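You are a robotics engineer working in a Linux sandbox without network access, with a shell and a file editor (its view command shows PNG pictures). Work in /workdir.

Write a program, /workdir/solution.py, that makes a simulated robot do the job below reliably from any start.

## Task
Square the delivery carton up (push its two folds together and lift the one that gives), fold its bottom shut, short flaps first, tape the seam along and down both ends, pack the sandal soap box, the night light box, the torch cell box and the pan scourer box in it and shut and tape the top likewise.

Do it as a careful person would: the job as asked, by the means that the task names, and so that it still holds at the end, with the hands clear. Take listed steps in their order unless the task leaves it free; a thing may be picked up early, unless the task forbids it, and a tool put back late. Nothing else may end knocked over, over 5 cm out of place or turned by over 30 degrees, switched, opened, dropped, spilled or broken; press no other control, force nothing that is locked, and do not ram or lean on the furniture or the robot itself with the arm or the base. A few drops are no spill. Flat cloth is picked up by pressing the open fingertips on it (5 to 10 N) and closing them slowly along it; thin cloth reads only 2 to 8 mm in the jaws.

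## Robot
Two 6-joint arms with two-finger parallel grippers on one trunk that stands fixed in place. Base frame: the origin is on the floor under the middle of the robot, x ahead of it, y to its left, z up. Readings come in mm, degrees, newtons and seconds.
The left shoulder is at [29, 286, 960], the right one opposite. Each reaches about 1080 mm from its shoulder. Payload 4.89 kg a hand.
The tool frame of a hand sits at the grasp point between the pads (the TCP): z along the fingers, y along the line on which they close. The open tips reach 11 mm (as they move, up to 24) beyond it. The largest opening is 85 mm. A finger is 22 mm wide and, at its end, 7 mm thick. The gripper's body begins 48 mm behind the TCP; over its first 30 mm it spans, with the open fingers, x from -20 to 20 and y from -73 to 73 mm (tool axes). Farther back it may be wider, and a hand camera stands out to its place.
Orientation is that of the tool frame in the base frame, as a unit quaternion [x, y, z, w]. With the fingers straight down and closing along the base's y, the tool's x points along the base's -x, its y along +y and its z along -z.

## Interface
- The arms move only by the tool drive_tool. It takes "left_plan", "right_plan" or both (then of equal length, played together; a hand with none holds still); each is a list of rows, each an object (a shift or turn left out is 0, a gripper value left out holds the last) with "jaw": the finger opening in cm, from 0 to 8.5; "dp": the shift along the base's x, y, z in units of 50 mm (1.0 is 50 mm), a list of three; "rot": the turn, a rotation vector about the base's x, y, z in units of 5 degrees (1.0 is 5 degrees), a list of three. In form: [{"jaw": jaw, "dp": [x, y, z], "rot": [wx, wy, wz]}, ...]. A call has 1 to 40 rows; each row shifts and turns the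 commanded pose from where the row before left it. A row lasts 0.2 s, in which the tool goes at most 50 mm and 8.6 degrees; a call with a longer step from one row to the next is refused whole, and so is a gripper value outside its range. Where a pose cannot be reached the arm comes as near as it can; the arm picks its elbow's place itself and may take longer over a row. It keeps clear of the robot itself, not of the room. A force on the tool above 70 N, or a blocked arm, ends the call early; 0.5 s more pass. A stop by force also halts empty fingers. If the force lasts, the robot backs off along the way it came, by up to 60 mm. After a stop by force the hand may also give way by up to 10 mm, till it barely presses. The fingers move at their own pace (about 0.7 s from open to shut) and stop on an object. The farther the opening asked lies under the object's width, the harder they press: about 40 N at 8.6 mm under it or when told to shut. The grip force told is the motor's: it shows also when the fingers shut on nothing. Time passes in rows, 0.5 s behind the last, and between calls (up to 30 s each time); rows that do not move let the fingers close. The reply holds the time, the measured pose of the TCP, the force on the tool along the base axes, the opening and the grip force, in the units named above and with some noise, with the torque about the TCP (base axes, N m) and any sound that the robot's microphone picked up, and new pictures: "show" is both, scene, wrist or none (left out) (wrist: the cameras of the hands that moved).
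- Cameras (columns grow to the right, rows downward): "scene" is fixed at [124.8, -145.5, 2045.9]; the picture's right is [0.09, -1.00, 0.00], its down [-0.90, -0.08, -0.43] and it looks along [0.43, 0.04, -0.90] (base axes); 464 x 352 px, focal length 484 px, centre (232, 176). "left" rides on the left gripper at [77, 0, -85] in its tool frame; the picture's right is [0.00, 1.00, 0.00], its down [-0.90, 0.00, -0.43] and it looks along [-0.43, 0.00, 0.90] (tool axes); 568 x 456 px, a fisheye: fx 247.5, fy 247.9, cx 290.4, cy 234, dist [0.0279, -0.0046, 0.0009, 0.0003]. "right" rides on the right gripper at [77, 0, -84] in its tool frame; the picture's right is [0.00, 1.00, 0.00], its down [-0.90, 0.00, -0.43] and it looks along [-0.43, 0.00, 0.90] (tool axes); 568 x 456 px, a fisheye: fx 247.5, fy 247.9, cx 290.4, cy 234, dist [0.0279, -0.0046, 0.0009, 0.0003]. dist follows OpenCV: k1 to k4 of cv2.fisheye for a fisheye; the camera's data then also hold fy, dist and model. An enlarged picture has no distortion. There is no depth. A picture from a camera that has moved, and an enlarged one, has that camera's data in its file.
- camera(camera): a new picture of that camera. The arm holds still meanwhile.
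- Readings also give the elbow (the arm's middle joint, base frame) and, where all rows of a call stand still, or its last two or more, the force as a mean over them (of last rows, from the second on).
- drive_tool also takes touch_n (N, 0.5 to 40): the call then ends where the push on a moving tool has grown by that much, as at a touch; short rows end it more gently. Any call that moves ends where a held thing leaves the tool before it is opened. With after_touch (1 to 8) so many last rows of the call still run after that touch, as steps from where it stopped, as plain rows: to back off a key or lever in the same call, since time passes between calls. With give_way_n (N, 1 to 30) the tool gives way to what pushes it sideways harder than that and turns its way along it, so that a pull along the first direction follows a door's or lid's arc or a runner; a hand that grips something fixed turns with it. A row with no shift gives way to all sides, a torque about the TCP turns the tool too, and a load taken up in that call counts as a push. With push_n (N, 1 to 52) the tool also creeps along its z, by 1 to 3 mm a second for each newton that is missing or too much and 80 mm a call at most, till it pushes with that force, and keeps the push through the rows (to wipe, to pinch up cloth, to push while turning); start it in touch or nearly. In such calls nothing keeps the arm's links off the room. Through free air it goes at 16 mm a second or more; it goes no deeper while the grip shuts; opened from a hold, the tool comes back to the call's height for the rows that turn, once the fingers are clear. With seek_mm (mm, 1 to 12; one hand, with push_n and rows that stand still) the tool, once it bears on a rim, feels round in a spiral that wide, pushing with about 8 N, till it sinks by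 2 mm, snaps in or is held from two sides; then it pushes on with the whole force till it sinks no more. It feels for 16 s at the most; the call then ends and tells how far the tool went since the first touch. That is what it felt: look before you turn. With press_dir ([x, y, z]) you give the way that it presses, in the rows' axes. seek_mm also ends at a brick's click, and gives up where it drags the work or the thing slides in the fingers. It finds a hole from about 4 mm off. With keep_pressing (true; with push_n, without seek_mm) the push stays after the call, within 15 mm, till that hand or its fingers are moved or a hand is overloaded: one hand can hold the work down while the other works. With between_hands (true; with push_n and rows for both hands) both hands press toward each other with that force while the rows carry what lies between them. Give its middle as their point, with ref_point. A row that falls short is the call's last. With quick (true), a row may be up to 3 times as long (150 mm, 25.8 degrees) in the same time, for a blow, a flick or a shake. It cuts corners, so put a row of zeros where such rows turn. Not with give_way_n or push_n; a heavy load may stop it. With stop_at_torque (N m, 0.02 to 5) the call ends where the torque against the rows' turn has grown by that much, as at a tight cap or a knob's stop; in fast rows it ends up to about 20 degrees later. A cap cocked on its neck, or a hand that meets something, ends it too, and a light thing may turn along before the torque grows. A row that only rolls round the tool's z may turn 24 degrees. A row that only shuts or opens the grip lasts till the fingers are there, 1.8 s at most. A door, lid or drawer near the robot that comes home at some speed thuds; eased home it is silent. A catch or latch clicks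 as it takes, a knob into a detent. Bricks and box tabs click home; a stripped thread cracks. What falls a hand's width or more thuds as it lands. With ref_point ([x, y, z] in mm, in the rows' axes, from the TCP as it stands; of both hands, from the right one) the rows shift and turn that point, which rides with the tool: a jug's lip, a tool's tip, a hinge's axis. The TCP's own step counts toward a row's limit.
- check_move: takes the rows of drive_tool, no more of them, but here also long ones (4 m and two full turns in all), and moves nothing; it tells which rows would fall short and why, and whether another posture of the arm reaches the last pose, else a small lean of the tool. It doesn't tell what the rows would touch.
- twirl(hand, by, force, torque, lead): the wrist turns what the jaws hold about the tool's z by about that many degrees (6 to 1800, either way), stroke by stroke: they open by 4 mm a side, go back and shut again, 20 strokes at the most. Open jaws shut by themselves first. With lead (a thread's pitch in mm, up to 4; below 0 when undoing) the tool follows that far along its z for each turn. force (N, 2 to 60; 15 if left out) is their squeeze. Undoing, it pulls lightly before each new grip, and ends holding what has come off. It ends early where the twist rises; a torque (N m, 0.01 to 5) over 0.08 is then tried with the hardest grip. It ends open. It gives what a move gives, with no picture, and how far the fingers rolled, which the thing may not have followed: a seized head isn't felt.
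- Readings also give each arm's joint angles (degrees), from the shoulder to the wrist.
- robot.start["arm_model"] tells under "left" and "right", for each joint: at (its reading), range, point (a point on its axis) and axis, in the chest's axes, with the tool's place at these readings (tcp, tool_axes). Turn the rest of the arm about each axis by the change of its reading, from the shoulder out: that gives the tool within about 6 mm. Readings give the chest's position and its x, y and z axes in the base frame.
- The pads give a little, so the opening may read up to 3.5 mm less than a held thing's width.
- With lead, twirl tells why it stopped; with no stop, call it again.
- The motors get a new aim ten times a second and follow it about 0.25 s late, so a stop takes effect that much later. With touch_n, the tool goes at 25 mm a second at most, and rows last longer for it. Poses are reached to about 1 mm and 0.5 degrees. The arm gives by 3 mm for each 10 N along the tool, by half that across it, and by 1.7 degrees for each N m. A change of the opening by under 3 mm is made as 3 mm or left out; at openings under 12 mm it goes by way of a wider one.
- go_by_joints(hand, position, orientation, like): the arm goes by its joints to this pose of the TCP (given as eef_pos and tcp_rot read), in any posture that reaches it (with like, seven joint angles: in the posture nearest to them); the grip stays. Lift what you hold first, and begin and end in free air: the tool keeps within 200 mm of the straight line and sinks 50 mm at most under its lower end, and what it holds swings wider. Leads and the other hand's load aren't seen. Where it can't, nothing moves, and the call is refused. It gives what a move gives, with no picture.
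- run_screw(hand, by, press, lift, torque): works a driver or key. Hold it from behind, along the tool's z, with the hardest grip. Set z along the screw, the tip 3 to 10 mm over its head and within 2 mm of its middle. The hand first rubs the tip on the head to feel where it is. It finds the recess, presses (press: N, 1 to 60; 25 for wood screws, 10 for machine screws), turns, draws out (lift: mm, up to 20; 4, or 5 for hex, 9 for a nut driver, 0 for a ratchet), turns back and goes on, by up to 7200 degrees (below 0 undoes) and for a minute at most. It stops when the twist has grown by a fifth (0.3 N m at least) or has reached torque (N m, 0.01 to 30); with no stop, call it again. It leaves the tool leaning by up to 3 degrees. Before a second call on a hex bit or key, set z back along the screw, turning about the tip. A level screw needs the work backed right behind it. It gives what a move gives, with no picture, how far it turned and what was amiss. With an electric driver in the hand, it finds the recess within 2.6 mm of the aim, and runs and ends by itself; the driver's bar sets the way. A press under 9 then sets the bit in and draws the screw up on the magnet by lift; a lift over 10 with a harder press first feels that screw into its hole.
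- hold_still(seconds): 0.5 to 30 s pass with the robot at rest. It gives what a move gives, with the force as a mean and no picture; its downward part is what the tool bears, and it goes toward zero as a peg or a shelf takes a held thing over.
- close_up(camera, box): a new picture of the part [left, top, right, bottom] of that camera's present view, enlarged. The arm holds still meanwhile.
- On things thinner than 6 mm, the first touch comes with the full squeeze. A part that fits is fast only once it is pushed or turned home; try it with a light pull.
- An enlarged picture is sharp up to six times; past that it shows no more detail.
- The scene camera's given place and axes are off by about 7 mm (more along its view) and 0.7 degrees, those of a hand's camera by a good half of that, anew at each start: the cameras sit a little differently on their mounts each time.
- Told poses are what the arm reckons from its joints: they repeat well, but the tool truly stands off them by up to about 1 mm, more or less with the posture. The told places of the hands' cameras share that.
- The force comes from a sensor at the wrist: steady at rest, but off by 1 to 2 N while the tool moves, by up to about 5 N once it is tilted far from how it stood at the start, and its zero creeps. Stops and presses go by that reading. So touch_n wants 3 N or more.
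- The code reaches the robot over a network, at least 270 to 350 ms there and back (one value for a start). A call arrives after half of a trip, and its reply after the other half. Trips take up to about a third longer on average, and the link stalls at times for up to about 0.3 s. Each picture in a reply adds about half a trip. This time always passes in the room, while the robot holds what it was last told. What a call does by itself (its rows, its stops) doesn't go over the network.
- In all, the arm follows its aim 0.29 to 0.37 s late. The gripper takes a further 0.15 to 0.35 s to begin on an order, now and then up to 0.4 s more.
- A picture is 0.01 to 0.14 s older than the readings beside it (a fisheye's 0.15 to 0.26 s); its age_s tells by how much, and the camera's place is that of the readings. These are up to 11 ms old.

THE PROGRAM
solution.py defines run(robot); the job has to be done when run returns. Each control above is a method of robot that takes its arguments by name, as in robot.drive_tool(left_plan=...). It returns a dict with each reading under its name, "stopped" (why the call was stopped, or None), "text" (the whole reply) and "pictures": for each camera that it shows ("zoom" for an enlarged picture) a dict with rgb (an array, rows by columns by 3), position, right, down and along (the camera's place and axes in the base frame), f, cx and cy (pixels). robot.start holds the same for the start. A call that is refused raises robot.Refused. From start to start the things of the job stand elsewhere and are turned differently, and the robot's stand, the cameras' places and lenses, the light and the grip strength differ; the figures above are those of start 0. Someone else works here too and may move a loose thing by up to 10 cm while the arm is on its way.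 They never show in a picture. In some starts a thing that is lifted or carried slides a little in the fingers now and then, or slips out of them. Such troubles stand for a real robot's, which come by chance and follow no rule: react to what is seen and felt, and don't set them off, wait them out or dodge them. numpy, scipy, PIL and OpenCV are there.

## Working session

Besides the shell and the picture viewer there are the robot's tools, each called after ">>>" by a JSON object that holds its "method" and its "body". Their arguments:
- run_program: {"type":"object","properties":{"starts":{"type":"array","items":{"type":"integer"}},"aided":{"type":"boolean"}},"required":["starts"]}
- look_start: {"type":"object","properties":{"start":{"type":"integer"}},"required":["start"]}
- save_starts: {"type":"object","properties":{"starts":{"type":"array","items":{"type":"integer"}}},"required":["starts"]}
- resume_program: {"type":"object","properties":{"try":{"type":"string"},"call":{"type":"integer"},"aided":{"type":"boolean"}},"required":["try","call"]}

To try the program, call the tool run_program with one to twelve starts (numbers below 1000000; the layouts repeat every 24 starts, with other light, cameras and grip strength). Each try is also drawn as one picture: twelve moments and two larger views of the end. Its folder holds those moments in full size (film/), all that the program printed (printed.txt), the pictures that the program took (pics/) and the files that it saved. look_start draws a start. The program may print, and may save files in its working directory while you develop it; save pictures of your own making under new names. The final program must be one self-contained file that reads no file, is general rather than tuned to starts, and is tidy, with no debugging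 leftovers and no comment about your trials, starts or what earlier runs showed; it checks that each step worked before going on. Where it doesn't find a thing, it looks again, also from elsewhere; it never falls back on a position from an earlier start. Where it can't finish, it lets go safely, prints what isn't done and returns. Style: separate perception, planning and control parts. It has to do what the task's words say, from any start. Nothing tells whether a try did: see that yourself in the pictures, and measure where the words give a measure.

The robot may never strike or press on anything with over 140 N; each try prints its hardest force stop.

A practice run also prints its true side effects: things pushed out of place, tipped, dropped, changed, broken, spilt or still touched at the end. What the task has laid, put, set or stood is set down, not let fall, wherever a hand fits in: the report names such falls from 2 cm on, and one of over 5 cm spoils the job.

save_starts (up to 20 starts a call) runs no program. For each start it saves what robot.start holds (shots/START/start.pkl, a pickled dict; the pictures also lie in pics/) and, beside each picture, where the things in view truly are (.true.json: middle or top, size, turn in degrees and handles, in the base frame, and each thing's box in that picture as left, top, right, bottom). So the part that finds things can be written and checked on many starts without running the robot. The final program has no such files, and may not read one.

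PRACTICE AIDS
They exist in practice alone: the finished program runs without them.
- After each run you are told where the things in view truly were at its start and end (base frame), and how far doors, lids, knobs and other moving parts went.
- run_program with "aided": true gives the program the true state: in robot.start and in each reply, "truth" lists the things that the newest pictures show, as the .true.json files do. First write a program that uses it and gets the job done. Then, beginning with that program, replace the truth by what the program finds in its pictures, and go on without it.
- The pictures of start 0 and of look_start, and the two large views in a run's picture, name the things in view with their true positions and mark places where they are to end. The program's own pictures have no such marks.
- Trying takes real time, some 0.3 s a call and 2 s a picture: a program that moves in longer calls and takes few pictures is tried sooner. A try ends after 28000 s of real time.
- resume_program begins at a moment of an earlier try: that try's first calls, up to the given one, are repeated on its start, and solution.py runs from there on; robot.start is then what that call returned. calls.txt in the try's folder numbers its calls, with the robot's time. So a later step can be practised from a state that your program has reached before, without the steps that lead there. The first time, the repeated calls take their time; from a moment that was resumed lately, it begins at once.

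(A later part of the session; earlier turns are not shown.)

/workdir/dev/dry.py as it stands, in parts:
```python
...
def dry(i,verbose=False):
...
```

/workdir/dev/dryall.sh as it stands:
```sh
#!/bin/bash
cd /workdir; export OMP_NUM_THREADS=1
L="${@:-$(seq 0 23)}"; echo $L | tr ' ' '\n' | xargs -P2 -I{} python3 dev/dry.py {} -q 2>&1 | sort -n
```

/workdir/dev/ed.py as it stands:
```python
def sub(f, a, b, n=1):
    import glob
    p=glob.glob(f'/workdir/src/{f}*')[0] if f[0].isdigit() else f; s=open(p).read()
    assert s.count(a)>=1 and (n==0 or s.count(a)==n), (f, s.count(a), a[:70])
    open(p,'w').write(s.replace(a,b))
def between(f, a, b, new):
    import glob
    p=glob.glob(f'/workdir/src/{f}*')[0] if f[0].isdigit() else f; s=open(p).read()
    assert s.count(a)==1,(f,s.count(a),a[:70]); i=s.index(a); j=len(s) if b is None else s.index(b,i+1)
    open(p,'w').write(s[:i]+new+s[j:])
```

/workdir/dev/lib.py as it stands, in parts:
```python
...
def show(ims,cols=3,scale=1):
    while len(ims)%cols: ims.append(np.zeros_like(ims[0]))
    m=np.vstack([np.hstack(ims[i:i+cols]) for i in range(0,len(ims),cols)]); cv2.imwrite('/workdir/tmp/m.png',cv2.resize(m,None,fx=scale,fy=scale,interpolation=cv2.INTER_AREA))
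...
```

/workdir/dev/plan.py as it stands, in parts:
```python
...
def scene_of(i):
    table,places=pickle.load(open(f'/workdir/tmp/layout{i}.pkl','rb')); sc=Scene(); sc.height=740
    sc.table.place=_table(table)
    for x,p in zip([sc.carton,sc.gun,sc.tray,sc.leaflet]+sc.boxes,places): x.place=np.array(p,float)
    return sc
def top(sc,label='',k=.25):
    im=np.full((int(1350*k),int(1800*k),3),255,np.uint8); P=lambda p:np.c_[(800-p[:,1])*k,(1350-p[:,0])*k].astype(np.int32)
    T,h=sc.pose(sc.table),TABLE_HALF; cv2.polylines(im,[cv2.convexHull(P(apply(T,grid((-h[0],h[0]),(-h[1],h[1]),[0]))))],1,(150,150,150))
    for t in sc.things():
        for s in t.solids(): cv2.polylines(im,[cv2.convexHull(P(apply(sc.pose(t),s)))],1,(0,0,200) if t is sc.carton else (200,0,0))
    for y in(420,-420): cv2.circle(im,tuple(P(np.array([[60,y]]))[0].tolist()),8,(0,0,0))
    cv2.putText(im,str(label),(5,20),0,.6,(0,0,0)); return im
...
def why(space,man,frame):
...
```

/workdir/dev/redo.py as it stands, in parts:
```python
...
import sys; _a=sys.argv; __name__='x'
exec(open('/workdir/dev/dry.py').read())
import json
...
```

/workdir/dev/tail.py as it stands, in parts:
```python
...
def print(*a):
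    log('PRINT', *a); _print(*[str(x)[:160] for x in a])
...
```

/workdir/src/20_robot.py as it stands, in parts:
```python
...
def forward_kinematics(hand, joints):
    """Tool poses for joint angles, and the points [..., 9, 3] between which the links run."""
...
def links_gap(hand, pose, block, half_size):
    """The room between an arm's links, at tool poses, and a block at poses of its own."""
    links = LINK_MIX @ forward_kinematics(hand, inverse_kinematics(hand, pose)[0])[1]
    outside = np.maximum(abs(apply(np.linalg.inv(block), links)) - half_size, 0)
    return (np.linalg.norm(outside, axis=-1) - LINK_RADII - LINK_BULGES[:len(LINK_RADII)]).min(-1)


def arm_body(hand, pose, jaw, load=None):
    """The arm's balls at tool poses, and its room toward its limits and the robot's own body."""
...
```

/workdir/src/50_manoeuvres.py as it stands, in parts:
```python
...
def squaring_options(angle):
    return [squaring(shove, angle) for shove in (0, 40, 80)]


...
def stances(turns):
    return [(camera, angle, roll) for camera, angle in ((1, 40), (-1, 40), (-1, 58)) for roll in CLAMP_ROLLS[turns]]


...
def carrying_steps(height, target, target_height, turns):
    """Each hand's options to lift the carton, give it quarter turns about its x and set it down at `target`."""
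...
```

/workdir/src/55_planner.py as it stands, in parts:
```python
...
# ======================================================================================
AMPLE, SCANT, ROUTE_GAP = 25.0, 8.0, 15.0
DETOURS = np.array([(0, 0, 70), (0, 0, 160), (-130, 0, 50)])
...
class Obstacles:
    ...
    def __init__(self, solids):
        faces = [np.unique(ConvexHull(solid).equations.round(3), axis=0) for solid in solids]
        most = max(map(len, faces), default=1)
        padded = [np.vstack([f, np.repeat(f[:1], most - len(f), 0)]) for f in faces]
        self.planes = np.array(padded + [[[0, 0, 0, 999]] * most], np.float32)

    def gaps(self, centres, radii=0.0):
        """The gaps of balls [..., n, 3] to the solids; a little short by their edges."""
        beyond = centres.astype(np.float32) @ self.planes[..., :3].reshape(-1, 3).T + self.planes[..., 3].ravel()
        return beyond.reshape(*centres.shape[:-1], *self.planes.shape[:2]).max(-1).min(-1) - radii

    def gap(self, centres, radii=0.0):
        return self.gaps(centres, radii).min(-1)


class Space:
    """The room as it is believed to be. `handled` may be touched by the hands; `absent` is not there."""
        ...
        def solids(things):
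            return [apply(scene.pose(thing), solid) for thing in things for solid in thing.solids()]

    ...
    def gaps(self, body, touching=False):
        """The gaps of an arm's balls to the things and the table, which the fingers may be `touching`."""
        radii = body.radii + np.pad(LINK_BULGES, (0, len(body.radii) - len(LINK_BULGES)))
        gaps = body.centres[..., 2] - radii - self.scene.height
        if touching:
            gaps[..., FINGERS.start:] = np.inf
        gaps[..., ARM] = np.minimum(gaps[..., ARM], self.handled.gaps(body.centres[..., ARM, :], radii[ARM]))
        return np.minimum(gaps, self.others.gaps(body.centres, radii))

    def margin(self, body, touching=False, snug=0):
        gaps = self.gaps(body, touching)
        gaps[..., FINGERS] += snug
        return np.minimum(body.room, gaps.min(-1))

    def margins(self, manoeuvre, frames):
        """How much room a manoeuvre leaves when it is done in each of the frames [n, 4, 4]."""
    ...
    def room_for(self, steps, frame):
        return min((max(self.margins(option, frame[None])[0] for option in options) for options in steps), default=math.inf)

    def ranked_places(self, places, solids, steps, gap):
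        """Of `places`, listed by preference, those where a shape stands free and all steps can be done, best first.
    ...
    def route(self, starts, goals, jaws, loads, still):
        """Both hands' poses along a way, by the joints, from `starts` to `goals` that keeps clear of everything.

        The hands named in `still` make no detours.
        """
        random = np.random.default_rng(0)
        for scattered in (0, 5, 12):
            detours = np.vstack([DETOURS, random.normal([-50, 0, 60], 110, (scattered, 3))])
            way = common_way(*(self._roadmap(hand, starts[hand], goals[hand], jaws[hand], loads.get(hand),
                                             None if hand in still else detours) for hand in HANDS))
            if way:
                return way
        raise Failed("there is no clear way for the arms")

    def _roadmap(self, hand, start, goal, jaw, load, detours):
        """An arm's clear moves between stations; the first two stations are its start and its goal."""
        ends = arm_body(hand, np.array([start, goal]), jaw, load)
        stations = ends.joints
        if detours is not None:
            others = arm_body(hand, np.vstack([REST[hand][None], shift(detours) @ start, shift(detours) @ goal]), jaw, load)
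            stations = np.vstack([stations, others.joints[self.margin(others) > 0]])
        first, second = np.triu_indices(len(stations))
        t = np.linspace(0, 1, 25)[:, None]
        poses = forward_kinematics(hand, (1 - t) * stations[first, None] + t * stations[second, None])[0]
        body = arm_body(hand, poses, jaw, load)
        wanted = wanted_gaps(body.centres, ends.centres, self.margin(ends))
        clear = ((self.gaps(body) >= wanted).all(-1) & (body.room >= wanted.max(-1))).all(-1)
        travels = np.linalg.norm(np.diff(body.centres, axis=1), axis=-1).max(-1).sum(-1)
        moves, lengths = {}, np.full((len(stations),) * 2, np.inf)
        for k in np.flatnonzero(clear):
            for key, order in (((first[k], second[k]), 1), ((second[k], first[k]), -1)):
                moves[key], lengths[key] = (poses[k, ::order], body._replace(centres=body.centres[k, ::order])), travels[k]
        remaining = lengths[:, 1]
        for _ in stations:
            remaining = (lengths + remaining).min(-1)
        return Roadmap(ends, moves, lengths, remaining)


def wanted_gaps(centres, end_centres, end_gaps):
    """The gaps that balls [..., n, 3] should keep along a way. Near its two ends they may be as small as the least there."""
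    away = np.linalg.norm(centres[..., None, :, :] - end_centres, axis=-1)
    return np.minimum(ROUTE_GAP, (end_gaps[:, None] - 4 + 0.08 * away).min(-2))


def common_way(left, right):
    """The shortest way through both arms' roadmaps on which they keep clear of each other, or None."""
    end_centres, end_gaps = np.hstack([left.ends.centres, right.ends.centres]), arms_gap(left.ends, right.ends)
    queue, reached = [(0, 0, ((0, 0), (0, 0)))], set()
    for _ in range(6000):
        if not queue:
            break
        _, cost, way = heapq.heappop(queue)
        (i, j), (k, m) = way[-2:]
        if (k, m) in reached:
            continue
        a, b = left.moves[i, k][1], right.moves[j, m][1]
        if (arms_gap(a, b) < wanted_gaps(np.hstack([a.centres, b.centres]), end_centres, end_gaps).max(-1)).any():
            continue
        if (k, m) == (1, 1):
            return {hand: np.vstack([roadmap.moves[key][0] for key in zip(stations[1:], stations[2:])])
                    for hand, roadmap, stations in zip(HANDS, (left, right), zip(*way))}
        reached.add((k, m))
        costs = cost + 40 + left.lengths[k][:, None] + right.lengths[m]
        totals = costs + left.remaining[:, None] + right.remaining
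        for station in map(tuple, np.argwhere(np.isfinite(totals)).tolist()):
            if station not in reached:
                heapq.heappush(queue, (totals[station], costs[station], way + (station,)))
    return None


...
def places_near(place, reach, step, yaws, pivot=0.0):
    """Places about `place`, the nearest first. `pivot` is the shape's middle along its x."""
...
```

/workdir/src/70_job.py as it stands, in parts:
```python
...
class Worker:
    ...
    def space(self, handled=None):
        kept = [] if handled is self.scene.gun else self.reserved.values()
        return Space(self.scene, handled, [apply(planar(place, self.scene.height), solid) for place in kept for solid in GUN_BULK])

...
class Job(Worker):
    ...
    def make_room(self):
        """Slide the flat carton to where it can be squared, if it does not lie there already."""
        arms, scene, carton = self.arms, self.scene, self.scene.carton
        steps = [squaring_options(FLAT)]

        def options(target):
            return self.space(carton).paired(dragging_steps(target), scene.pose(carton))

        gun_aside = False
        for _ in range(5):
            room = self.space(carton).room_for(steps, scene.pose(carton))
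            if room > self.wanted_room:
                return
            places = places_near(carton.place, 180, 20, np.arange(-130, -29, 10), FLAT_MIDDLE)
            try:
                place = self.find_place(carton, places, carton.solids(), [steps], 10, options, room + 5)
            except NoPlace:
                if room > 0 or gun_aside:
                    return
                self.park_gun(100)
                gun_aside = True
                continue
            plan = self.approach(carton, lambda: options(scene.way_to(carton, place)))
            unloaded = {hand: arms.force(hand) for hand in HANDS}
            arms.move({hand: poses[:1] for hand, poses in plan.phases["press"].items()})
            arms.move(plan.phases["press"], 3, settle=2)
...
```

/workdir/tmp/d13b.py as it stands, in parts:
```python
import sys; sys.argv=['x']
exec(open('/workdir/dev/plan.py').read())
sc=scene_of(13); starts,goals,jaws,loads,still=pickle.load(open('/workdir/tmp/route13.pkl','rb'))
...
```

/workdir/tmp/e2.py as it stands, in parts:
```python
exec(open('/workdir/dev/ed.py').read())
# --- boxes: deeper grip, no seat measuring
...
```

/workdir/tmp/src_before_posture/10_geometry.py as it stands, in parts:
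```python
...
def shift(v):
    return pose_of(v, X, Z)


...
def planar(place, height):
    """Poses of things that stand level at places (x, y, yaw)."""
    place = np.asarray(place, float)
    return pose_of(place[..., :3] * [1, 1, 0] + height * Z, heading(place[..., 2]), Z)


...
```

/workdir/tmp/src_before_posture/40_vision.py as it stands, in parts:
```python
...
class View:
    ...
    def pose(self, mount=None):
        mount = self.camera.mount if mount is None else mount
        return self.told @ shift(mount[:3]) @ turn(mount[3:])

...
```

```bash
cd /workdir && cat src/40_vision.py
```

```text
# ======================================================================================
# Perception: cameras, colours, and the fit of a shape's outline to pictures
# ======================================================================================
def ramp(value, low, high):
    return np.clip((value - low) / (high - low), 0, 1).astype(np.float32)


def lookup(image, pixels):
    """The image's values at pixels [..., 2], 0 outside of it."""
    flat = np.clip(pixels.reshape(-1, 2), -9, 9999).astype(np.float32)
    padded = np.vstack([flat, np.zeros((-len(flat) % 1024, 2), np.float32)]).reshape(-1, 1024, 2)
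    return cv2.remap(image, padded, None, cv2.INTER_LINEAR).ravel()[:len(flat)].reshape(pixels.shape[:-1])


class Camera:
    """What is learnt about one camera: its mount's error and the table's hue in its pictures."""

    def __init__(self):
        self.mount = np.zeros(6)
        self.table_hue = np.zeros(2)


class View:
    """One picture with its geometry and its maps of how much each pixel looks like a material."""

    def __init__(self, picture, camera):
        self.data, self.camera = picture, camera
        self.told = pose_of(picture["position"], np.array(picture["right"]), picture["along"])
        rgb = cv2.GaussianBlur(np.asarray(picture["rgb"], np.float32), (0, 0), 0.6)
        self.hue = -np.diff(np.log(rgb + 6), axis=-1)
        self.light = rgb.mean(-1) / np.percentile(rgb.mean(-1), 92)
        self.clipped = rgb.max(-1) > 250
        self.maps = {}

    def pose(self, mount=None):
        mount = self.camera.mount if mount is None else mount
        return self.told @ shift(mount[:3]) @ turn(mount[3:])

    def project(self, points, mount=None):
        pose, data = self.pose(mount), self.data
        pose = pose.astype(points.dtype)
        x, y, z = np.moveaxis((points - pose[:3, 3]) @ pose[:3, :3], -1, 0)
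        if data.get("model") == "fisheye":
            off_axis = np.hypot(x, y) + 1e-9
            angle = np.arctan2(off_axis, z)
            (k1, k2, k3, k4), square = map(float, data["dist"]), angle ** 2
            scale = angle * (1 + square * (k1 + square * (k2 + square * (k3 + square * k4)))) / off_axis
        else:
            scale = 1 / np.maximum(z, 1e-3)
        return np.stack([data["cx"] + data["f"] * x * scale, data["cy"] + data.get("fy", data["f"]) * y * scale], -1)

    def likeness(self, material):
        if material not in self.maps:
            self.maps[material] = self._classify(material)
        return self.maps[material]

    def _classify(self, material):
        red, yellow = np.moveaxis(self.hue - self.camera.table_hue, -1, 0)
        warm, light = red + yellow, self.light
        if isinstance(material, Goods):
            distance = np.hypot(red - material.hue[0], yellow - material.hue[1])
            own = ramp(distance, 0.42, 0.25)
            if material is TORCH_CELLS:
                own = ramp(distance, 0.25, 0.12) * ramp(light, 0.55, 0.4)
            if material is SOAP:
                own = np.maximum(own, ramp(red - yellow, 0.06, 0.16) * ramp(warm, 0, 0.12) * ramp(red, 0.7, 0.55))
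            own = own * ramp(light, 0.04, 0.08)
            close_by = ramp(cv2.GaussianBlur(own, (0, 0), 4), 0.03, 0.1)
            stripe = ramp(light, 0.45, 0.6) * (1 - self.likeness("tray")) * (1 - self.likeness("table"))
            return np.maximum(own, close_by * stripe * (1 - self.likeness("card") * (material is not TORCH_CELLS)))
        rules = {
            "seen": lambda: np.maximum(ramp(light, 0.25, 0.36), ramp(np.hypot(red + 0.03, yellow + 0.11), 0.14, 0.24)),
            "above fingers": lambda: np.maximum(self.likeness("seen"), ramp(light, 0.03, 0.06) * self._upper_half()),
            "card": lambda: ramp(warm, 0.05, 0.25) * ramp(abs(red - 0.4 * warm), 0.25, 0.15),
            "red": lambda: ramp(red - 0.3 * yellow, 0.25, 0.65) * ramp(yellow, -0.35, -0.25),
            "roll": lambda: np.maximum(ramp(warm, 0.3, 0.6) * ramp(yellow, -0.35, -0.25), self.likeness("red")),
            "tray": lambda: ramp(warm, -0.3, -0.55) * ramp(yellow, -0.05, -0.2),
            "table": lambda: (np.maximum(ramp(abs(warm - 0.01), 0.11, 0.06), self.clipped * ramp(warm, -0.13, -0.09))
                              * ramp(abs(red), 0.12, 0.08) * ramp(light, 0.3, 0.45)),
            "paper": lambda: np.maximum(ramp(warm, -0.04, -0.1), self.clipped) * ramp(light, 0.45, 0.6),
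            "print": lambda: ramp(warm, -0.06, 0.06),
        }
        return rules[material]().astype(np.float32)

    def known(self, material):
        """Where a pixel tells something: the robot's dark parts hide all but dark goods."""
        if material == "table":
            return self.likeness("seen") * np.where(self.clipped, np.float32(0.2), np.float32(1))
        return self.likeness("above fingers" if material is TORCH_CELLS else "seen")

    def _upper_half(self):
        rows = np.arange(len(self.light))[:, None]
        return (rows < self.data["cy"] + 15) | (self.data.get("model") != "fisheye")


def learn_table_hue(views):
    """The table is the largest bright, faintly warm surface in a camera's first pictures."""
    for camera in {view.camera for view in views}:
        hues = np.vstack([v.hue[(v.light > 0.6) & ~v.clipped] for v in views if v.camera is camera])
        warm = hues.sum(1)
        centres = np.arange(0.06, 0.3, 0.01)
        best = centres[np.argmax([(abs(warm - c) < 0.025).sum() for c in centres])]
        camera.table_hue = np.median(hues[abs(warm - best) < 0.03], axis=0)


def outline(view, solids, spacing):
    """Samples on the solids' common outline: weights of the corners, and directions along and out."""
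    corners = np.vstack(solids)
    eye = view.pose()[:3, 3]
    gaze = pose_of(eye, X + 0.3 * Y, corners.mean(0) - eye)

    def flatten(points):
        local = (points - eye) @ gaze[:3, :3]
        return 300 * local[..., :2] / np.maximum(local[..., 2:], 5)

    weights, tangents, outwards, hulls, first = [], [], [], [], 0
    for solid in solids:
        hull = first + cv2.convexHull(flatten(solid).astype(np.float32), returnPoints=False).ravel()
        hulls.append(flatten(corners[hull]))
        for a, b in zip(hull, np.roll(hull, -1)):
            count = max(1, int(np.linalg.norm(corners[b] - corners[a]) / spacing))
            t = (np.arange(count) + 0.5) / count
            block = np.zeros((count, len(corners)))
            block[:, a], block[:, b] = 1 - t, t
            out = unit(np.cross(corners[b] - corners[a], corners[a] - eye))
            weights.append(block)
            tangents += [unit(corners[b] - corners[a])] * count
            outwards += [out * np.sign(out @ (corners[a] - solid.mean(0)))] * count
        first += len(solid)
    weights, tangents, outwards = np.vstack(weights), np.array(tangents), np.array(outwards)
    beside = flatten(weights @ corners + 0.8 * outwards)
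    free = np.ones(len(weights), bool)
    for hull in hulls:
        edges, offsets = np.roll(hull, -1, 0) - hull, beside[:, None] - hull
        side = edges[:, 0] * offsets[..., 1] - edges[:, 1] * offsets[..., 0]
        free &= (side > 0).any(1) & (side < 0).any(1)
    return weights[free], tangents[free], outwards[free]


def silhouette(parts, rim):
    """Marks for `search`: the material lies just inside of each part's outline and not just outside."""
    def marks(view, pose):
        found = []
        for material, solids in parts:
            solids = [apply(pose, solid) for solid in solids]
            corners = np.vstack(solids)
            weights, _, out = outline(view, solids, np.ptp(corners, axis=0).max() / 12)
            found += [(weights @ corners - 0.8 * rim * out, material, 1), (weights @ corners + rim * out, material, -1)]
            if len(parts) == 1:
                found.append(((weights @ corners + corners.mean(0)) / 2, material, 0.5))
        return found
    return marks


def leaflet_marks(_, pose):
    """The leaflet has two rows of four brown drawings on white paper, and table before it."""
    columns = np.array([-146, -48, 51, 149])
    drawings = leaflet_face(np.r_[columns - 18, columns + 18], (0.2, 0.28, 0.62, 0.72))
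    paper = np.vstack([leaflet_face(np.arange(-195, 196, 30), (0.06, 0.4)), leaflet_face((-202, 202), (0.2, 0.3, 0.6, 0.7))])
    before = grid(np.arange(-195, 196, 30), [-112], [0])
    return [(apply(pose, drawings), "print", 1), (apply(pose, paper), "paper", 1), (apply(pose, before), "paper", -0.5)]


def search(views, marks, height, centre, reach, yaws, step):
    """The place, within `reach` of `centre`, at which the marks fall best on their materials."""
    steps = np.arange(-reach, reach + 1, step)
    offsets = grid(steps, steps, [0])
    scores = np.zeros((len(yaws), len(offsets)))
    for (k, yaw), view in itertools.product(enumerate(yaws), views):
        for points, material, weight in marks(view, planar([*centre, yaw], height)):
            pixels = view.project((points + offsets[:, None]).astype(np.float32))
            votes = (lookup(view.likeness(material), pixels) - 0.5) * lookup(view.known(material), pixels)
            scores[k] += weight * votes.mean(1) / len(views)
    k, best = np.unravel_index(scores.argmax(), scores.shape)
    return np.array([*(offsets[best, :2] + centre), yaws[k]]), scores.max()


def find_edges(view, material, points, tangents, outwards, reach):
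    """For outline samples: the material's nearest edge pixel, its weighted normal, whether found, whether in sight."""
    pixels = view.project(points)
    normals = unit(view.project(points + tangents) - pixels)[:, ::-1] * [1, -1]
    per_mm = dot(view.project(points + outwards) - pixels, normals)
    normals, per_mm = normals * np.sign(per_mm)[:, None], abs(per_mm)
    limit = np.clip(reach * per_mm, 2, 20)
    steps = np.arange(-limit.max() - 3, limit.max() + 3.1, 0.5)
    line = pixels[:, None] + steps[:, None] * normals[:, None]
    along = normals[:, None, ::-1] * [1, -1]
    profile = sum(lookup(view.likeness(material), line + k * along) for k in (-1, 0, 1)) / 3
    drop = cv2.filter2D(profile, -1, np.array([[1, 1, 1, 1, 0, -1, -1, -1, -1]]) / 4, borderType=cv2.BORDER_REPLICATE)
    known = cv2.erode(lookup(view.known(material), line), np.ones((1, 13)))
    merit = drop * (known > 0.3) * (abs(steps) <= limit[:, None]) * (1 - 0.3 * (steps / limit[:, None]) ** 2)
    best = merit.argmax(1)
    near = (abs(steps - steps[best, None]) <= 1) * np.maximum(drop, 1e-6) ** 2
    offset = (near * steps).sum(1) / near.sum(1)
    visible = known[:, np.argmin(abs(steps))] > 0.3
    return pixels + offset[:, None] * normals, normals / np.hypot(1, per_mm)[:, None], merit.max(1) > 0.3, visible


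Fit = namedtuple("Fit", "values share spread")


def fit(views, parts, start, sigma, reaches=(12, 8, 5, 3, 3), calibrate=False):
    """Refine a shape's values so that its outline lies on the edges in the views.

    `parts` is a list of (material, function from the values to solids); `sigma` says how far the
    values may stray from `start`. With `calibrate` the cameras' mounts are fitted too. Returns the
    values, the share of the visible outline that was met in the better views, and the values' spread.
    """
    cameras = list(dict.fromkeys(view.camera for view in views)) if calibrate else []
    count = len(start)
    prior = np.r_[start, np.zeros(6 * len(cameras))]
    sigma = np.r_[sigma, [3, 3, 4, 0.4, 0.4, 0.4] * len(cameras)]
    values = np.concatenate([start] + [camera.mount for camera in cameras]).astype(float)
    for reach in reaches:
        marks, visible = [], dict.fromkeys(views, 0)
        for (k, (material, shape)), view in itertools.product(enumerate(parts), views):
            solids = shape(values[:count])
            weights, tangents, outwards = outline(view, solids, 7)
            edge, normal, found, seen = find_edges(view, material, weights @ np.vstack(solids), tangents, outwards, reach)
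            marks.append((k, view, weights[found], edge[found], normal[found]))
            visible[view] += (seen | found).sum()

        def residuals(trial):
            corners = [np.vstack(shape(trial[:count])) for _, shape in parts]
            mounts = dict(zip(cameras, trial[count:].reshape(-1, 6)))
            return np.concatenate([dot(view.project(weights @ corners[k], mounts.get(view.camera)) - edge, normal)
                                   for k, view, weights, edge, normal in marks])

        miss = residuals(values)
        slope = np.column_stack([(residuals(values + step) - miss) / 0.05 for step in 0.05 * np.eye(len(values))])
        change = np.zeros(len(values))
        for _ in range(4):
            trust = 0.25 / (1 + ((miss + slope @ change) / (0.4 + 0.15 * reach)) ** 2)
            information = slope.T @ (trust[:, None] * slope) + np.diag(1 / sigma ** 2)
            change = np.linalg.solve(information, (prior - values) / sigma ** 2 - slope.T @ (trust * miss))
        values = values + change
        for camera, mount in zip(cameras, values[count:].reshape(-1, 6)):
            camera.mount = mount
    sources = np.array([view for _, view, weights, _, _ in marks for _ in weights])
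    met = Counter(sources[abs(miss + slope @ change) < 1.5])
    telling = sorted(views, key=lambda view: -met[view])[:max(2, (len(views) + 1) // 2)]
    share = sum(met[view] for view in telling) / max(sum(visible[view] for view in telling), 20)
    return Fit(values[:count], share, np.sqrt(np.diag(np.linalg.inv(information)))[:count])


def placed(shape, height):
    """A function from (x, y, yaw, further values of the shape) to its solids in the base frame."""
    def solids(values):
        pose = planar(values[:3], height)
        return [apply(pose, solid) for solid in (shape(*values[3:]) if callable(shape) else shape)]
    return solids


# The table as a map of cells, seen from above.
CELL = 8.0
MAP = np.stack(np.meshgrid(np.arange(150, 1300, CELL), np.arange(-1000, 800, CELL), 0, indexing="ij"), -1)[:, :, 0]


def plan_views(views, material, height):
    """For each view, the material's map on a level plane, and where that view tells something."""
    pixels = [view.project(MAP + height * Z) for view in views]
    return (np.array([lookup(view.likeness(material), p) for view, p in zip(views, pixels)]),
            np.array([lookup(view.known(material), p) for view, p in zip(views, pixels)]))


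def plan_view(views, material, height):
    like, known = plan_views(views, material, height)
    return (like * known).sum(0) / (known.sum(0) + 0.5)


def densest(chart, size):
    """The middle of the patch of this size that holds the most of a map."""
    blurred = cv2.GaussianBlur(chart.astype(np.float32), (0, 0), size / 3 / CELL)
    return MAP[np.unravel_index(blurred.argmax(), blurred.shape)][:2]


def table_height_by_sight(views):
    """The height at which the views agree best on where card lies."""
    def agreement(height):
        like, known = plan_views(views, "card", height)
        both = (like * known).sum(0) ** 2 - ((like * known) ** 2).sum(0)
        return both.sum() / ((like * known * (known.sum(0) - known)).sum() + 1)
    return max(np.arange(600.0, 900, 10), key=agreement) - 10


def table_place(views, height):
    """The place, with x away from the robot, at which the table's top covers the most of its colour."""
    like, known = plan_views(views, "table", height)
    chart = (((like - 0.4) * known).sum(0) / (known.sum(0) + 0.5)).astype(np.float32)
    steps = np.arange(-1000, 1000, CELL)
    cells, found = np.stack(np.meshgrid(steps, steps, 0, indexing="ij"), -1)[:, :, 0], []
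    for yaw in range(-60, 61):
        points = apply(planar([*MAP.mean((0, 1))[:2], yaw], 0), cells)
        turned = lookup(chart, (points - MAP[0, 0])[..., 1::-1] / CELL)
        covered = cv2.blur(turned, tuple(int(half / CELL) * 2 + 1 for half in TABLE_HALF[::-1]), borderType=cv2.BORDER_CONSTANT)
        found.append((covered.max(), *points[np.unravel_index(covered.argmax(), covered.shape)][:2], yaw))
    score, *place = max(found)
    if score < 0:
        raise Failed("the table is not in sight")
    return np.array(place)
```

```bash
cd /workdir && cut -c1-300 tmp/dry.txt
```

```text
0 ok t803 calls203 pics76 cpu25 squa[713,-224,-41] stan[588,-174,-50] lay [588,-174,-60] set [613,-174,-50] {}
1 ok t808 calls205 pics76 cpu17 squa[514,-164,-90] stan[514,-189,-40] lay [539,-214,-70] set [539,-214,-50] {}
2 ok t811 calls201 pics76 cpu17 squa[492,-1,-80] stan[517,-76,-40] lay [492,-26,-40] set [517,-26,-30] {}
3 ok t892 calls243 pics90 cpu54 GUN[40,-80,30] squa[380,-195,-80] stan[380,-195,-80] tape~[405,-120,-20] lay [380,-120,-60] set [380,-120,-60] tape~[430,-220,-40] {}
4 ok t812 calls204 pics76 cpu29 squa[743,-186,-57] stan[618,-161,-50] lay [618,-211,-70] set [693,-161,-40] {}
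5 ok t815 calls211 pics80 cpu30 squa[626,-128,-30] stan[601,-253,-50] lay [576,-203,-90] set [626,-178,-40] {}
6 ok t789 calls202 pics76 cpu16 squa[559,-249,-79] stan[559,-249,-50] lay [534,-249,-80] set [534,-249,-50] {}
7 ok t797 calls204 pics76 cpu25 squa[471,-170,-69] stan[471,-195,-40] lay [421,-170,-70] set [471,-195,-40] {}
8 ok t799 calls203 pics76 cpu21 squa[614,-123,-72] stan[589,-173,-50] lay [589,-173,-70] set [589,-173,-50] {}
9 ok t804 calls204 pics76 cpu57 squa[767,-183,-53] stan[592,-158,-50] lay [642,-183,-80] set [692,-183,-40] {}
10 ok t886 calls234 pics86 cpu77 GUN[20,-80,30] squa[386,-273,-90] stan~[411,-198,-50] stan[486,-348,-60] lay [436,-298,-80] set [461,-198,-40] {}
11 ok t922 calls234 pics88 cpu92 squa[854,-183,-90] stan[704,-183,-90] tape~[704,-183,-40] lay ~[679,-183,-70] lay [654,-183,-80] set [704,-183,-40] {}
12 ok t941 calls248 pics92 cpu92 squa[795,-154,-90] stan[745,-154,-90] tape~[720,-104,-40] lay ~[695,-104,-80] lay [670,-129,-90] set [720,-104,-40] pack~[695,-154,-70] tape~[745,-154,-40] {}
13 FAILED stand the carton up there is no place to work on the carton ['squa[329,-214,-80]'] []
14 ok t800 calls204 pics76 cpu19 squa[625,-211,-65] stan[600,-236,-50] lay [575,-236,-70] set [600,-236,-50] {}
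15 FAILED stand the carton up there is no clear way for the arms ['GUN[40,-80,15]', 'squa[427,-229,-93]', 'stan[402,-129,-20]'] []
16 ok t936 calls253 pics96 cpu124 squa[834,-269,-80] stan[734,-219,-80] tape~[734,-244,-40] lay ~[759,-219,-80] lay [759,-244,-70] set ~[709,-269,-70] set [759,-219,-60] tape~[759,-244,-40] {} square th:drag=2
17 ok t874 calls228 pics82 cpu94 GUN[20,-20,30] squa[410,-221,-97] stan~[435,-221,-80] stan[485,-371,-60] lay [435,-271,-90] set [510,-271,-50] {}
18 ok t814 calls204 pics76 cpu36 squa[720,-167,-54] stan[620,-142,-50] lay [620,-167,-70] set [695,-167,-40] {'links': (4, 'tape the ')}
19 ok t898 calls235 pics88 cpu171 squa[786,-171,-64] stan[736,-221,-80] tape~[711,-221,-40] lay ~[736,-246,-80] lay [711,-246,-70] set [761,-196,-60] tape~[736,-221,-40] {}
20 ok t896 calls236 pics86 cpu83 GUN[0,0,15] squa[453,-257,-101] stan[453,-257,-100] tape~[478,-307,-50] lay ~[478,-307,-80] lay [453,-232,-80] set [503,-232,-50] {}
21 ok t857 calls224 pics82 cpu36 GUN[0,-40,15] squa[606,-220,-100] stan[581,-270,-50] lay [581,-220,-80] set [581,-245,-50] {}
22 ok t939 calls253 pics96 cpu93 squa[811,-180,-70] stan[711,-180,-80] tape~[736,-130,-40] lay ~[686,-105,-80] lay [686,-155,-80] set [736,-105,-40] pack~[686,-80,-80] tape~[736,-130,-40] {}
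23 ok t825 calls212 pics80 cpu30 squa[580,-166,-112] stan[580,-166,-100] tape~[580,-166,-50] lay [555,-191,-70] set [555,-191,-50] {}

real	11m4.137s
user	16m55.228s
sys	0m14.972s
```

```bash
cd /workdir && cat > tmp/d13.py <<'EOF'
import sys; a=sys.argv; sys.argv=['x']; __name__='x'
exec(open('/workdir/dev/plan.py').read())
s=open('/workdir/dev/dry.py').read(); exec(s[s.index('\n'):])
job=dry(13); sc=job.scene; sp=job.space(sc.carton); F=sc.pose(sc.carton)
show([top(sc,13,.5),top(scene_of(13),13,.5)],2)
for turns,h in((0,LYING),(1,ON_FLAPS)):
  for hand,opts in zip(HANDS,carrying_steps(LYING,np.eye(4),h,turns)):
    for st,o in zip(stances(turns),opts):
        print(turns,hand,st,round(sp.margins(o,F[None])[0]),'borne',links_gap(hand,F@o.phases['carry'][hand],F@o.borne[0],o.borne[1]).min().round(),why(sp,o,F))
EOF
OMP_NUM_THREADS=1 python3 tmp/d13.py | cut -c1-200
```

```text
13 FAILED stand the carton up there is no place to work on the carton ['squa[329,-214,-80]'] []
0 left (1, 40, 0) 21 borne 158.0 {}
0 left (1, 40, -25) 21 borne 152.0 {}
0 left (1, 40, -50) -28 borne 144.0 {'lroom': (-28, 'release'), 'llow': (5, 'lower')}
0 left (1, 40, 25) 21 borne 152.0 {}
0 left (1, 40, -38) 0 borne 147.0 {'lroom': (0, 'lower')}
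0 left (-1, 40, 0) 21 borne 158.0 {}
0 left (-1, 40, -25) 21 borne 152.0 {}
0 left (-1, 40, -50) -28 borne 144.0 {'lroom': (-28, 'release'), 'llow': (5, 'lower')}
0 left (-1, 40, 25) 21 borne 152.0 {}
0 left (-1, 40, -38) 0 borne 147.0 {'lroom': (0, 'lower')}
0 left (-1, 58, 0) 21 borne 138.0 {}
0 left (-1, 58, -25) 21 borne 125.0 {}
0 left (-1, 58, -50) 17 borne 100.0 {}
0 left (-1, 58, 25) 21 borne 125.0 {}
0 left (-1, 58, -38) 21 borne 110.0 {}
0 right (1, 40, 0) -21 borne -21.0 {'rown': (-12, 'leave')}
0 right (1, 40, -25) -32 borne -32.0 {'rown': (-12, 'leave')}
0 right (1, 40, -50) -37 borne -37.0 {'rroom': (-20, 'carry'), 'rown': (-12, 'leave')}
0 right (1, 40, 25) -12 borne -8.0 {'rown': (-12, 'leave')}
0 right (1, 40, -38) -36 borne -36.0 {'rroom': (1, 'carry'), 'rown': (-12, 'leave')}
0 right (-1, 40, 0) -21 borne -21.0 {'rown': (-12, 'leave')}
0 right (-1, 40, -25) -178 borne -32.0 {'rroom': (-27, 'release'), 'rown': (-12, 'leave')}
0 right (-1, 40, -50) -37 borne -37.0 {'rroom': (-7, 'lower'), 'rown': (-12, 'leave')}
0 right (-1, 40, 25) -12 borne -8.0 {'rown': (-12, 'leave')}
0 right (-1, 40, -38) -36 borne -36.0 {'rroom': (2, 'lower'), 'rown': (-12, 'leave')}
0 right (-1, 58, 0) -12 borne -9.0 {'rown': (-12, 'leave')}
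0 right (-1, 58, -25) -31 borne -31.0 {'rroom': (-20, 'lower'), 'rown': (-12, 'leave')}
0 right (-1, 58, -50) -76 borne -22.0 {'rroom': (-76, 'lower'), 'rown': (-12, 'leave')}
0 right (-1, 58, 25) -12 borne 11.0 {'rown': (-12, 'leave')}
0 right (-1, 58, -38) -54 borne -36.0 {'rroom': (-54, 'lower'), 'rown': (-12, 'leave')}
1 left (1, 40, -45) -15 borne 145.0 {'lroom': (-15, 'near')}
1 left (1, 40, -20) 6 borne 154.0 {'lroom': (6, 'carry')}
1 left (1, 40, -65) -47 borne 143.0 {'lroom': (-47, 'near'), 'llow': (-34, 'near')}
1 left (-1, 40, -45) -15 borne 145.0 {'lroom': (-15, 'near')}
1 left (-1, 40, -20) 6 borne 154.0 {'lroom': (6, 'carry')}
1 left (-1, 40, -65) -47 borne 143.0 {'lroom': (-47, 'near'), 'llow': (-34, 'near')}
1 left (-1, 58, -45) 25 borne 103.0 {}
1 left (-1, 58, -20) 36 borne 129.0 {}
1 left (-1, 58, -65) -36 borne 99.0 {'lroom': (-36, 'near'), 'llow': (-3, 'near')}
1 right (1, 40, -45) -69 borne -69.0 {'rroom': (-6, 'carry'), 'rown': (-12, 'leave')}
1 right (1, 40, -20) -53 borne -53.0 {'rown': (-12, 'leave')}
1 right (1, 40, -65) -65 borne -65.0 {'rroom': (-52, 'carry'), 'rown': (-12, 'leave')}
1 right (-1, 40, -45) -142 borne -69.0 {'rroom': (-12, 'carry'), 'rown': (-12, 'leave')}
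1 right (-1, 40, -20) -53 borne -53.0 {'rroom': (-19, 'hover'), 'rown': (-12, 'leave')}
1 right (-1, 40, -65) -145 borne -65.0 {'rroom': (-19, 'carry'), 'rown': (-12, 'leave')}
1 right (-1, 58, -45) -132 borne -64.0 {'rroom': (-67, 'squeeze'), 'rown': (-12, 'carry')}
1 right (-1, 58, -20) -47 borne -47.0 {'rroom': (-8, 'squeeze'), 'rown': (-12, 'carry')}
1 right (-1, 58, -65) -118 borne -63.0 {'rroom': (-104, 'squeeze'), 'rown': (-12, 'leave')}
```

View /workdir/tmp/m.png

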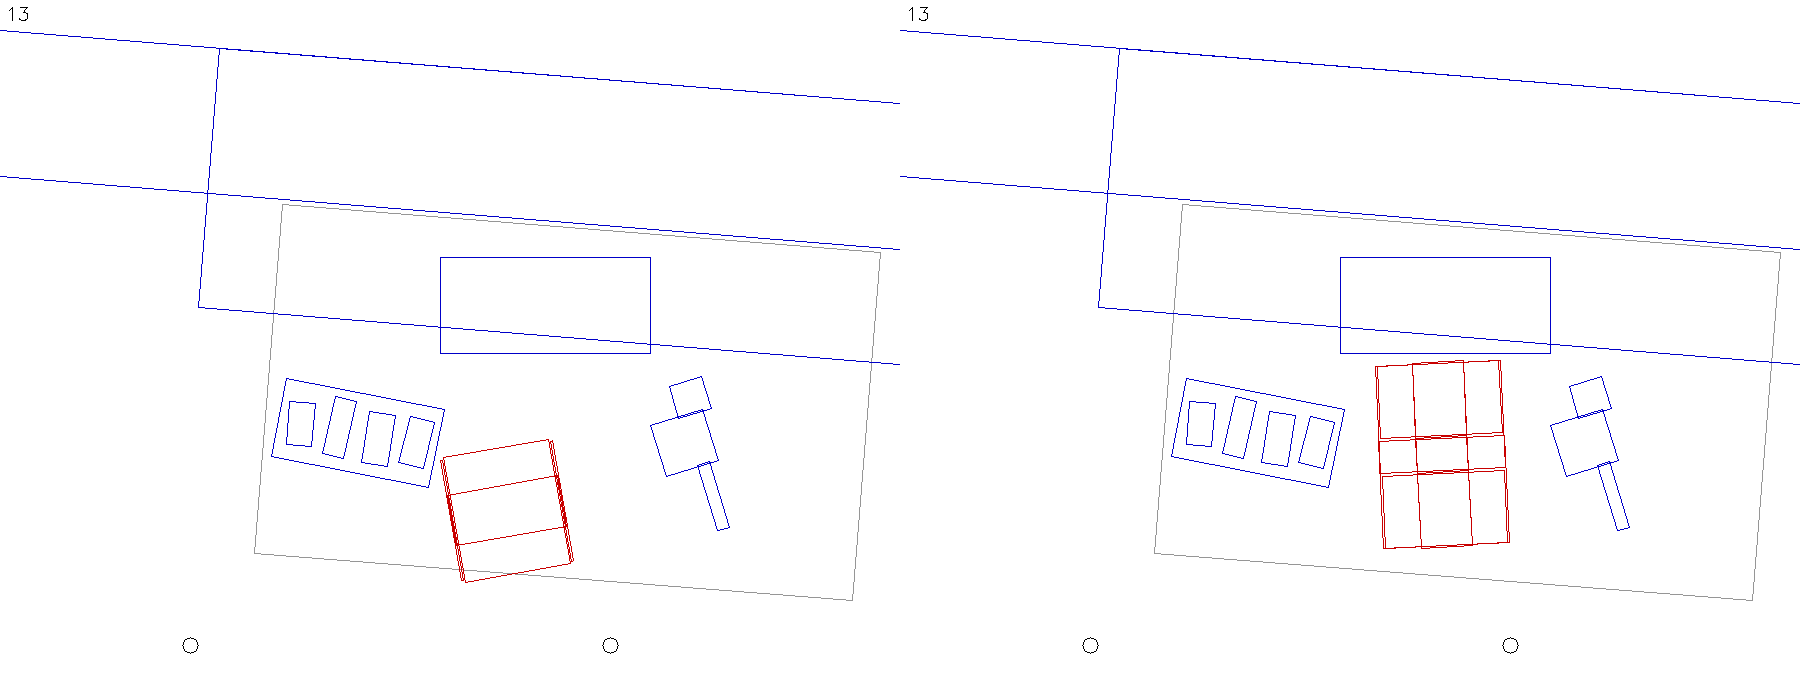

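```bash
cd /workdir && cat > tmp/e.py <<'EOF'
exec(open('/workdir/dev/ed.py').read())
sub('70','''        """Slide the flat carton to where it can be squared, if it does not lie there already."""
        arms, scene, carton = self.arms, self.scene, self.scene.carton
        steps = [squaring_options(FLAT)]
''','''        """Slide the flat carton to where it can be squared and then lifted, if it does not lie there already."""
        arms, scene, carton = self.arms, self.scene, self.scene.carton
        squaring_step, lifting_steps = [squaring_options(FLAT)], carrying_steps(LYING, np.eye(4), LYING, 0)

        def room(steps):
            return self.space(carton).room_for(steps, scene.pose(carton))
''')
sub('70','''            room = self.space(carton).room_for(steps, scene.pose(carton))
            if room > self.wanted_room:
                return
''','''            wishes = [steps for steps in (squaring_step + lifting_steps, squaring_step) if room(steps) <= self.wanted_room]
            if not wishes:
                return
''')
sub('70','''carton.solids(), [steps], 10, options, room + 5)
            except NoPlace:
                if room > 0 or gun_aside:''','''carton.solids(), wishes, 10, options, room(wishes[-1]) + 5)
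            except NoPlace:
                if room(squaring_step) > 0 or gun_aside:''')
EOF
python3 tmp/e.py && (time dev/dryall.sh 13 15) 2>&1 | cut -c1-300
```

```text
13 FAILED stand the carton up there is no place to work on the carton ['squa[329,-214,-80]'] []
15 FAILED stand the carton up there is no clear way for the arms ['GUN[40,-80,15]', 'squa[427,-229,-93]', 'stan[402,-129,-20]'] []

real	0m45.141s
user	0m48.284s
sys	0m0.621s
```

```bash
cd /workdir && cat > dev/dbg.py <<'EOF'
import sys; ARGS=sys.argv; sys.argv=['x']; __name__='x'
exec(open('/workdir/dev/plan.py').read())
s=open('/workdir/dev/dry.py').read(); exec(s[s.index('\n'):])
EOF
cat > tmp/d13.py <<'EOF'
exec(open('/workdir/dev/dbg.py').read())
sc=scene_of(13); c=sc.carton; c.place=np.array([329,-214,-80.]); sp=Space(sc,c)
sq=[squaring_options(FLAT)]; lf=carrying_steps(LYING,np.eye(4),LYING,0)
print(sp.room_for(sq,sc.pose(c)),sp.room_for(lf,sc.pose(c)))
places=places_near(c.place,180,20,np.arange(-130,-29,10),FLAT_MIDDLE)
for p,m in itertools.islice(sp.ranked_places(places,c.solids(),sq,10),40):
    F=planar(p,740); print(p,round(m),round(sp.room_for(lf,F)),[round(sp.margins(o,F[None])[0]) for o in sq[0]])
EOF
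OMP_NUM_THREADS=1 python3 tmp/d13.py | cut -c1-200
```

```text
17.365997314453125 11.438460068697253
[ 329. -214.  -80.] 14 11 [16, 17, 17]
[ 349. -214.  -80.] 12 21 [7, 12, 12]
[ 336.4 -217.4  -70. ] 11 21 [13, 15, 15]
[ 333.8 -210.4  -50. ] 9 25 [-6, 0, 9]
[ 333.8 -190.4  -50. ] 8 21 [-6, 0, 12]
[ 369. -214.  -80.] 8 21 [4, 8, 8]
[ 344.5 -222.9  -60. ] 8 21 [13, 13, 13]
[ 362.  -212.9  -90. ] 8 29 [3, 8, 2]
[ 373.8 -230.4  -50. ] 8 21 [10, 2, 2]
[ 356.4 -217.4  -70. ] 7 21 [8, 11, 11]
[ 329. -234.  -80.] 7 2 [7, 7, 7]
[ 309. -234.  -80.] 6 -17 [12, 12, 5]
[ 395. -214. -100.] 6 27 [1, 6, 2]
[ 324.5 -222.9  -60. ] 6 13 [1, 15, 15]
[ 342.  -232.9  -90. ] 6 1 [6, 6, 2]
[ 309. -214.  -80.] 6 -8 [10, 10, 10]
[ 316.4 -237.4  -70. ] 5 -3 [9, 9, 9]
[ 316.4 -217.4  -70. ] 5 8 [16, 19, 19]
[ 309. -194.  -80.] 4 1 [9, 9, 9]
[ 324.5 -162.9  -60. ] 4 16 [1, 4, 4]
[ 333.8 -170.4  -50. ] 4 21 [-6, 0, 4]
[ 389. -214.  -80.] 4 21 [0, 4, 4]
[ 364.5 -222.9  -60. ] 4 21 [7, 7, 5]
[ 382.  -212.9  -90. ] 4 25 [-1, 4, 4]
[ 376.4 -217.4  -70. ] 3 20 [3, 7, 7]
[ 336.4 -237.4  -70. ] 3 15 [3, 3, 3]
[ 342.  -212.9  -90. ] 3 7 [3, 3, 3]
[ 324.5 -182.9  -60. ] 3 21 [1, 12, 12]
[ 344.6 -219.7  -40. ] 3 34 [-6, -6, 3]
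[ 344.6 -199.7  -40. ] 3 21 [-6, -6, 3]
[ 344.6 -179.7  -40. ] 3 21 [-6, -6, 3]
[ 353.8 -230.4  -50. ] 2 21 [-3, 2, 2]
[ 402.  -212.9  -90. ] 2 21 [-5, 2, 2]
[ 435. -214. -100.] 2 27 [-8, 2, 2]
[ 409. -214.  -80.] 2 21 [-5, 2, 2]
[ 333.8 -230.4  -50. ] 2 12 [-6, 0, 2]
[ 415. -214. -100.] 2 27 [-4, 2, 2]
[ 344.6 -239.7  -40. ] 2 33 [-6, -6, 2]
[ 364.6 -239.7  -40. ] 2 25 [-6, 2, 2]
[ 364.6 -219.7  -40. ] 2 28 [-6, 2, 2]
```

```bash
cd /workdir && cat > tmp/d15.py <<'EOF'
exec(open('/workdir/dev/dbg.py').read())
R=Space.route
def route(s,*a):
    try: return R(s,*a)
    except Failed:
        starts,goals,jaws,loads,still=a
        for h in HANDS:
            e=arm_body(h,np.array([starts[h],goals[h]]),jaws[h]); g=s.gaps(e)
            print(h,starts[h][:3,3],goals[h][:3,3],e.joints,'room',e.room,'gaps',g.min(-1),g.argmin(-1))
            rm=s._roadmap(h,starts[h],goals[h],jaws[h],None,DETOURS); print(rm.remaining)
            t=np.linspace(0,1,13)[:,None]; b=arm_body(h,forward_kinematics(h,(1-t)*e.joints[0]+t*e.joints[1])[0],jaws[h]); g=s.gaps(b); print(g.min(-1),g.argmin(-1),b.room)
        raise
Space.route=route
job=dry(15)
EOF
OMP_NUM_THREADS=1 python3 tmp/d15.py | cut -c1-300
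```

```text
left [231.7 -61.6 980.5] [ 356.7   24.5 1091.5] [[ 46.6   3.3 145.9 200.2  72.6  48.5]
 [ 34.3 -16.3 126.4 144.7  83.9  81.2]] room [ 48.5 126.5] gaps [57.5 61.6] [35 35]
[286.6   0.  395.4 195.8 196.2  70.1 160.3 141.2]
[57.5 40.2 25.6 28.6 21.  14.5  9.2 11.4 14.1 24.6 36.6 48.9 61.6] [35 36 36 35 35 35 35 35 35 35 35 35 35] [ 48.5  55.   61.5  68.   74.5  81.   87.5  94.  100.5 107.  113.5 120.  126.5]
right [ 575.9 -185.   977.6] [ 282.3 -139.7 1118. ] [[  18.2   58.7   36.9   23.2  107.3 -106.3]
 [  23.8  -36.6  125.7  109.7   82.2 -109.8]] room [36.8 45.5] gaps [34.8 97. ] [22 35]
[  inf   0.  576.2   inf  70.1 160.2   inf]
[ 34.8  44.3  28.4  16.1  21.2  57.7  76.8  93.3 107.  117.8 115.8 107.8  97. ] [22 36 36 15 15 36 36 36 36 36 35 35 35] [ 36.8  55.1  76.5 101.  128.5 158.8 191.8 204.3 172.5 140.8 109.   77.2  45.5]
15 FAILED stand the carton up there is no clear way for the arms ['GUN[40,-80,15]', 'squa[427,-229,-93]', 'stan[402,-129,-20]'] []
```

```bash
cd /workdir && cat > tmp/e.py <<'EOF'
exec(open('/workdir/dev/ed.py').read())
sub('55','''AMPLE, SCANT, ROUTE_GAP = 25.0, 8.0, 15.0''','''AMPLE, SCANT = 25.0, 8.0''')
between('55','''        padded = [np.vstack([f, np.repeat''','''    def gap(self, centres''','''        no_face = np.array([[0, 0, 0, -999]] * most)
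        padded = [np.vstack([f, no_face[len(f):]]) for f in faces + [-no_face[:1]]]
        self.planes = np.array(padded, np.float32)

    def _beyond(self, centres):
        beyond = centres.astype(np.float32) @ self.planes[..., :3].reshape(-1, 3).T + self.planes[..., 3].ravel()
        return beyond.reshape(*centres.shape[:-1], *self.planes.shape[:2])

    def gaps(self, centres, radii=0.0):
        """The gaps of balls [..., n, 3] to the solids; on the safe side by their edges."""
        return self._beyond(centres).max(-1).min(-1) - radii

    def true_gaps(self, centres, radii):
        """The same without that reserve, where all solids are blocks."""
        return np.linalg.norm(np.maximum(self._beyond(centres), 0), axis=-1).min(-1) - radii

''')
sub('55','self.handled.gaps(body.centres[..., ARM, :], radii[ARM])','self.handled.true_gaps(body.centres[..., ARM, :], radii[ARM])')
sub('55','''        for scattered in (0, 5, 12):''','''        for scattered, gap in ((0, 15), (5, 15), (12, 15), (12, 9), (12, 4)):''')
sub('55','''None if hand in still else detours) for hand in HANDS))''','''None if hand in still else detours, gap) for hand in HANDS), gap)''')
sub('55','''def _roadmap(self, hand, start, goal, jaw, load, detours):''','''def _roadmap(self, hand, start, goal, jaw, load, detours, gap):''')
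sub('55','''wanted = wanted_gaps(body.centres, ends.centres, self.margin(ends))''','''wanted = wanted_gaps(gap, body.centres, ends.centres, self.margin(ends))''')
sub('55','''def wanted_gaps(centres, end_centres, end_gaps):''','''def wanted_gaps(gap, centres, end_centres, end_gaps):''')
sub('55','''np.minimum(ROUTE_GAP, ''','''np.minimum(gap, ''')
sub('55','''def common_way(left, right):''','''def common_way(left, right, gap):''')
sub('55','''wanted_gaps(np.hstack([a.centres''','''wanted_gaps(gap, np.hstack([a.centres''')
sub('70','carrying_steps(LYING, np.eye(4), LYING, 0)','carrying_steps(LYING, shift(25 * X), LYING, 0)')
EOF
python3 tmp/e.py && sed -n 8,36p src/55_planner.py && (time dev/dryall.sh 13 15) 2>&1 | cut -c1-300
```

```text
class Obstacles:
    """Convex solids as their faces' planes."""

    def __init__(self, solids):
        faces = [np.unique(ConvexHull(solid).equations.round(3), axis=0) for solid in solids]
        most = max(map(len, faces), default=1)
        no_face = np.array([[0, 0, 0, -999]] * most)
        padded = [np.vstack([f, no_face[len(f):]]) for f in faces + [-no_face[:1]]]
        self.planes = np.array(padded, np.float32)

    def _beyond(self, centres):
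        beyond = centres.astype(np.float32) @ self.planes[..., :3].reshape(-1, 3).T + self.planes[..., 3].ravel()
        return beyond.reshape(*centres.shape[:-1], *self.planes.shape[:2])

    def gaps(self, centres, radii=0.0):
        """The gaps of balls [..., n, 3] to the solids; on the safe side by their edges."""
        return self._beyond(centres).max(-1).min(-1) - radii

    def true_gaps(self, centres, radii):
        """The same without that reserve, where all solids are blocks."""
        return np.linalg.norm(np.maximum(self._beyond(centres), 0), axis=-1).min(-1) - radii

    def gap(self, centres, radii=0.0):
        return self.gaps(centres, radii).min(-1)


class Space:
13 ok t893 calls241 pics92 cpu88 squa[386,-271,-50] stan~[436,-271,-50] stan[436,-271,-50] tape~[461,-246,-40] lay ~[436,-246,-70] lay [411,-246,-80] set [486,-246,-50] {}
15 ok t828 calls215 pics78 cpu22 GUN[40,-80,15] squa[427,-229,-93] stan[402,-129,-20] lay [427,-179,-80] set [502,-229,-50] {}

real	1m28.378s
user	1m39.655s
sys	0m1.292s
```

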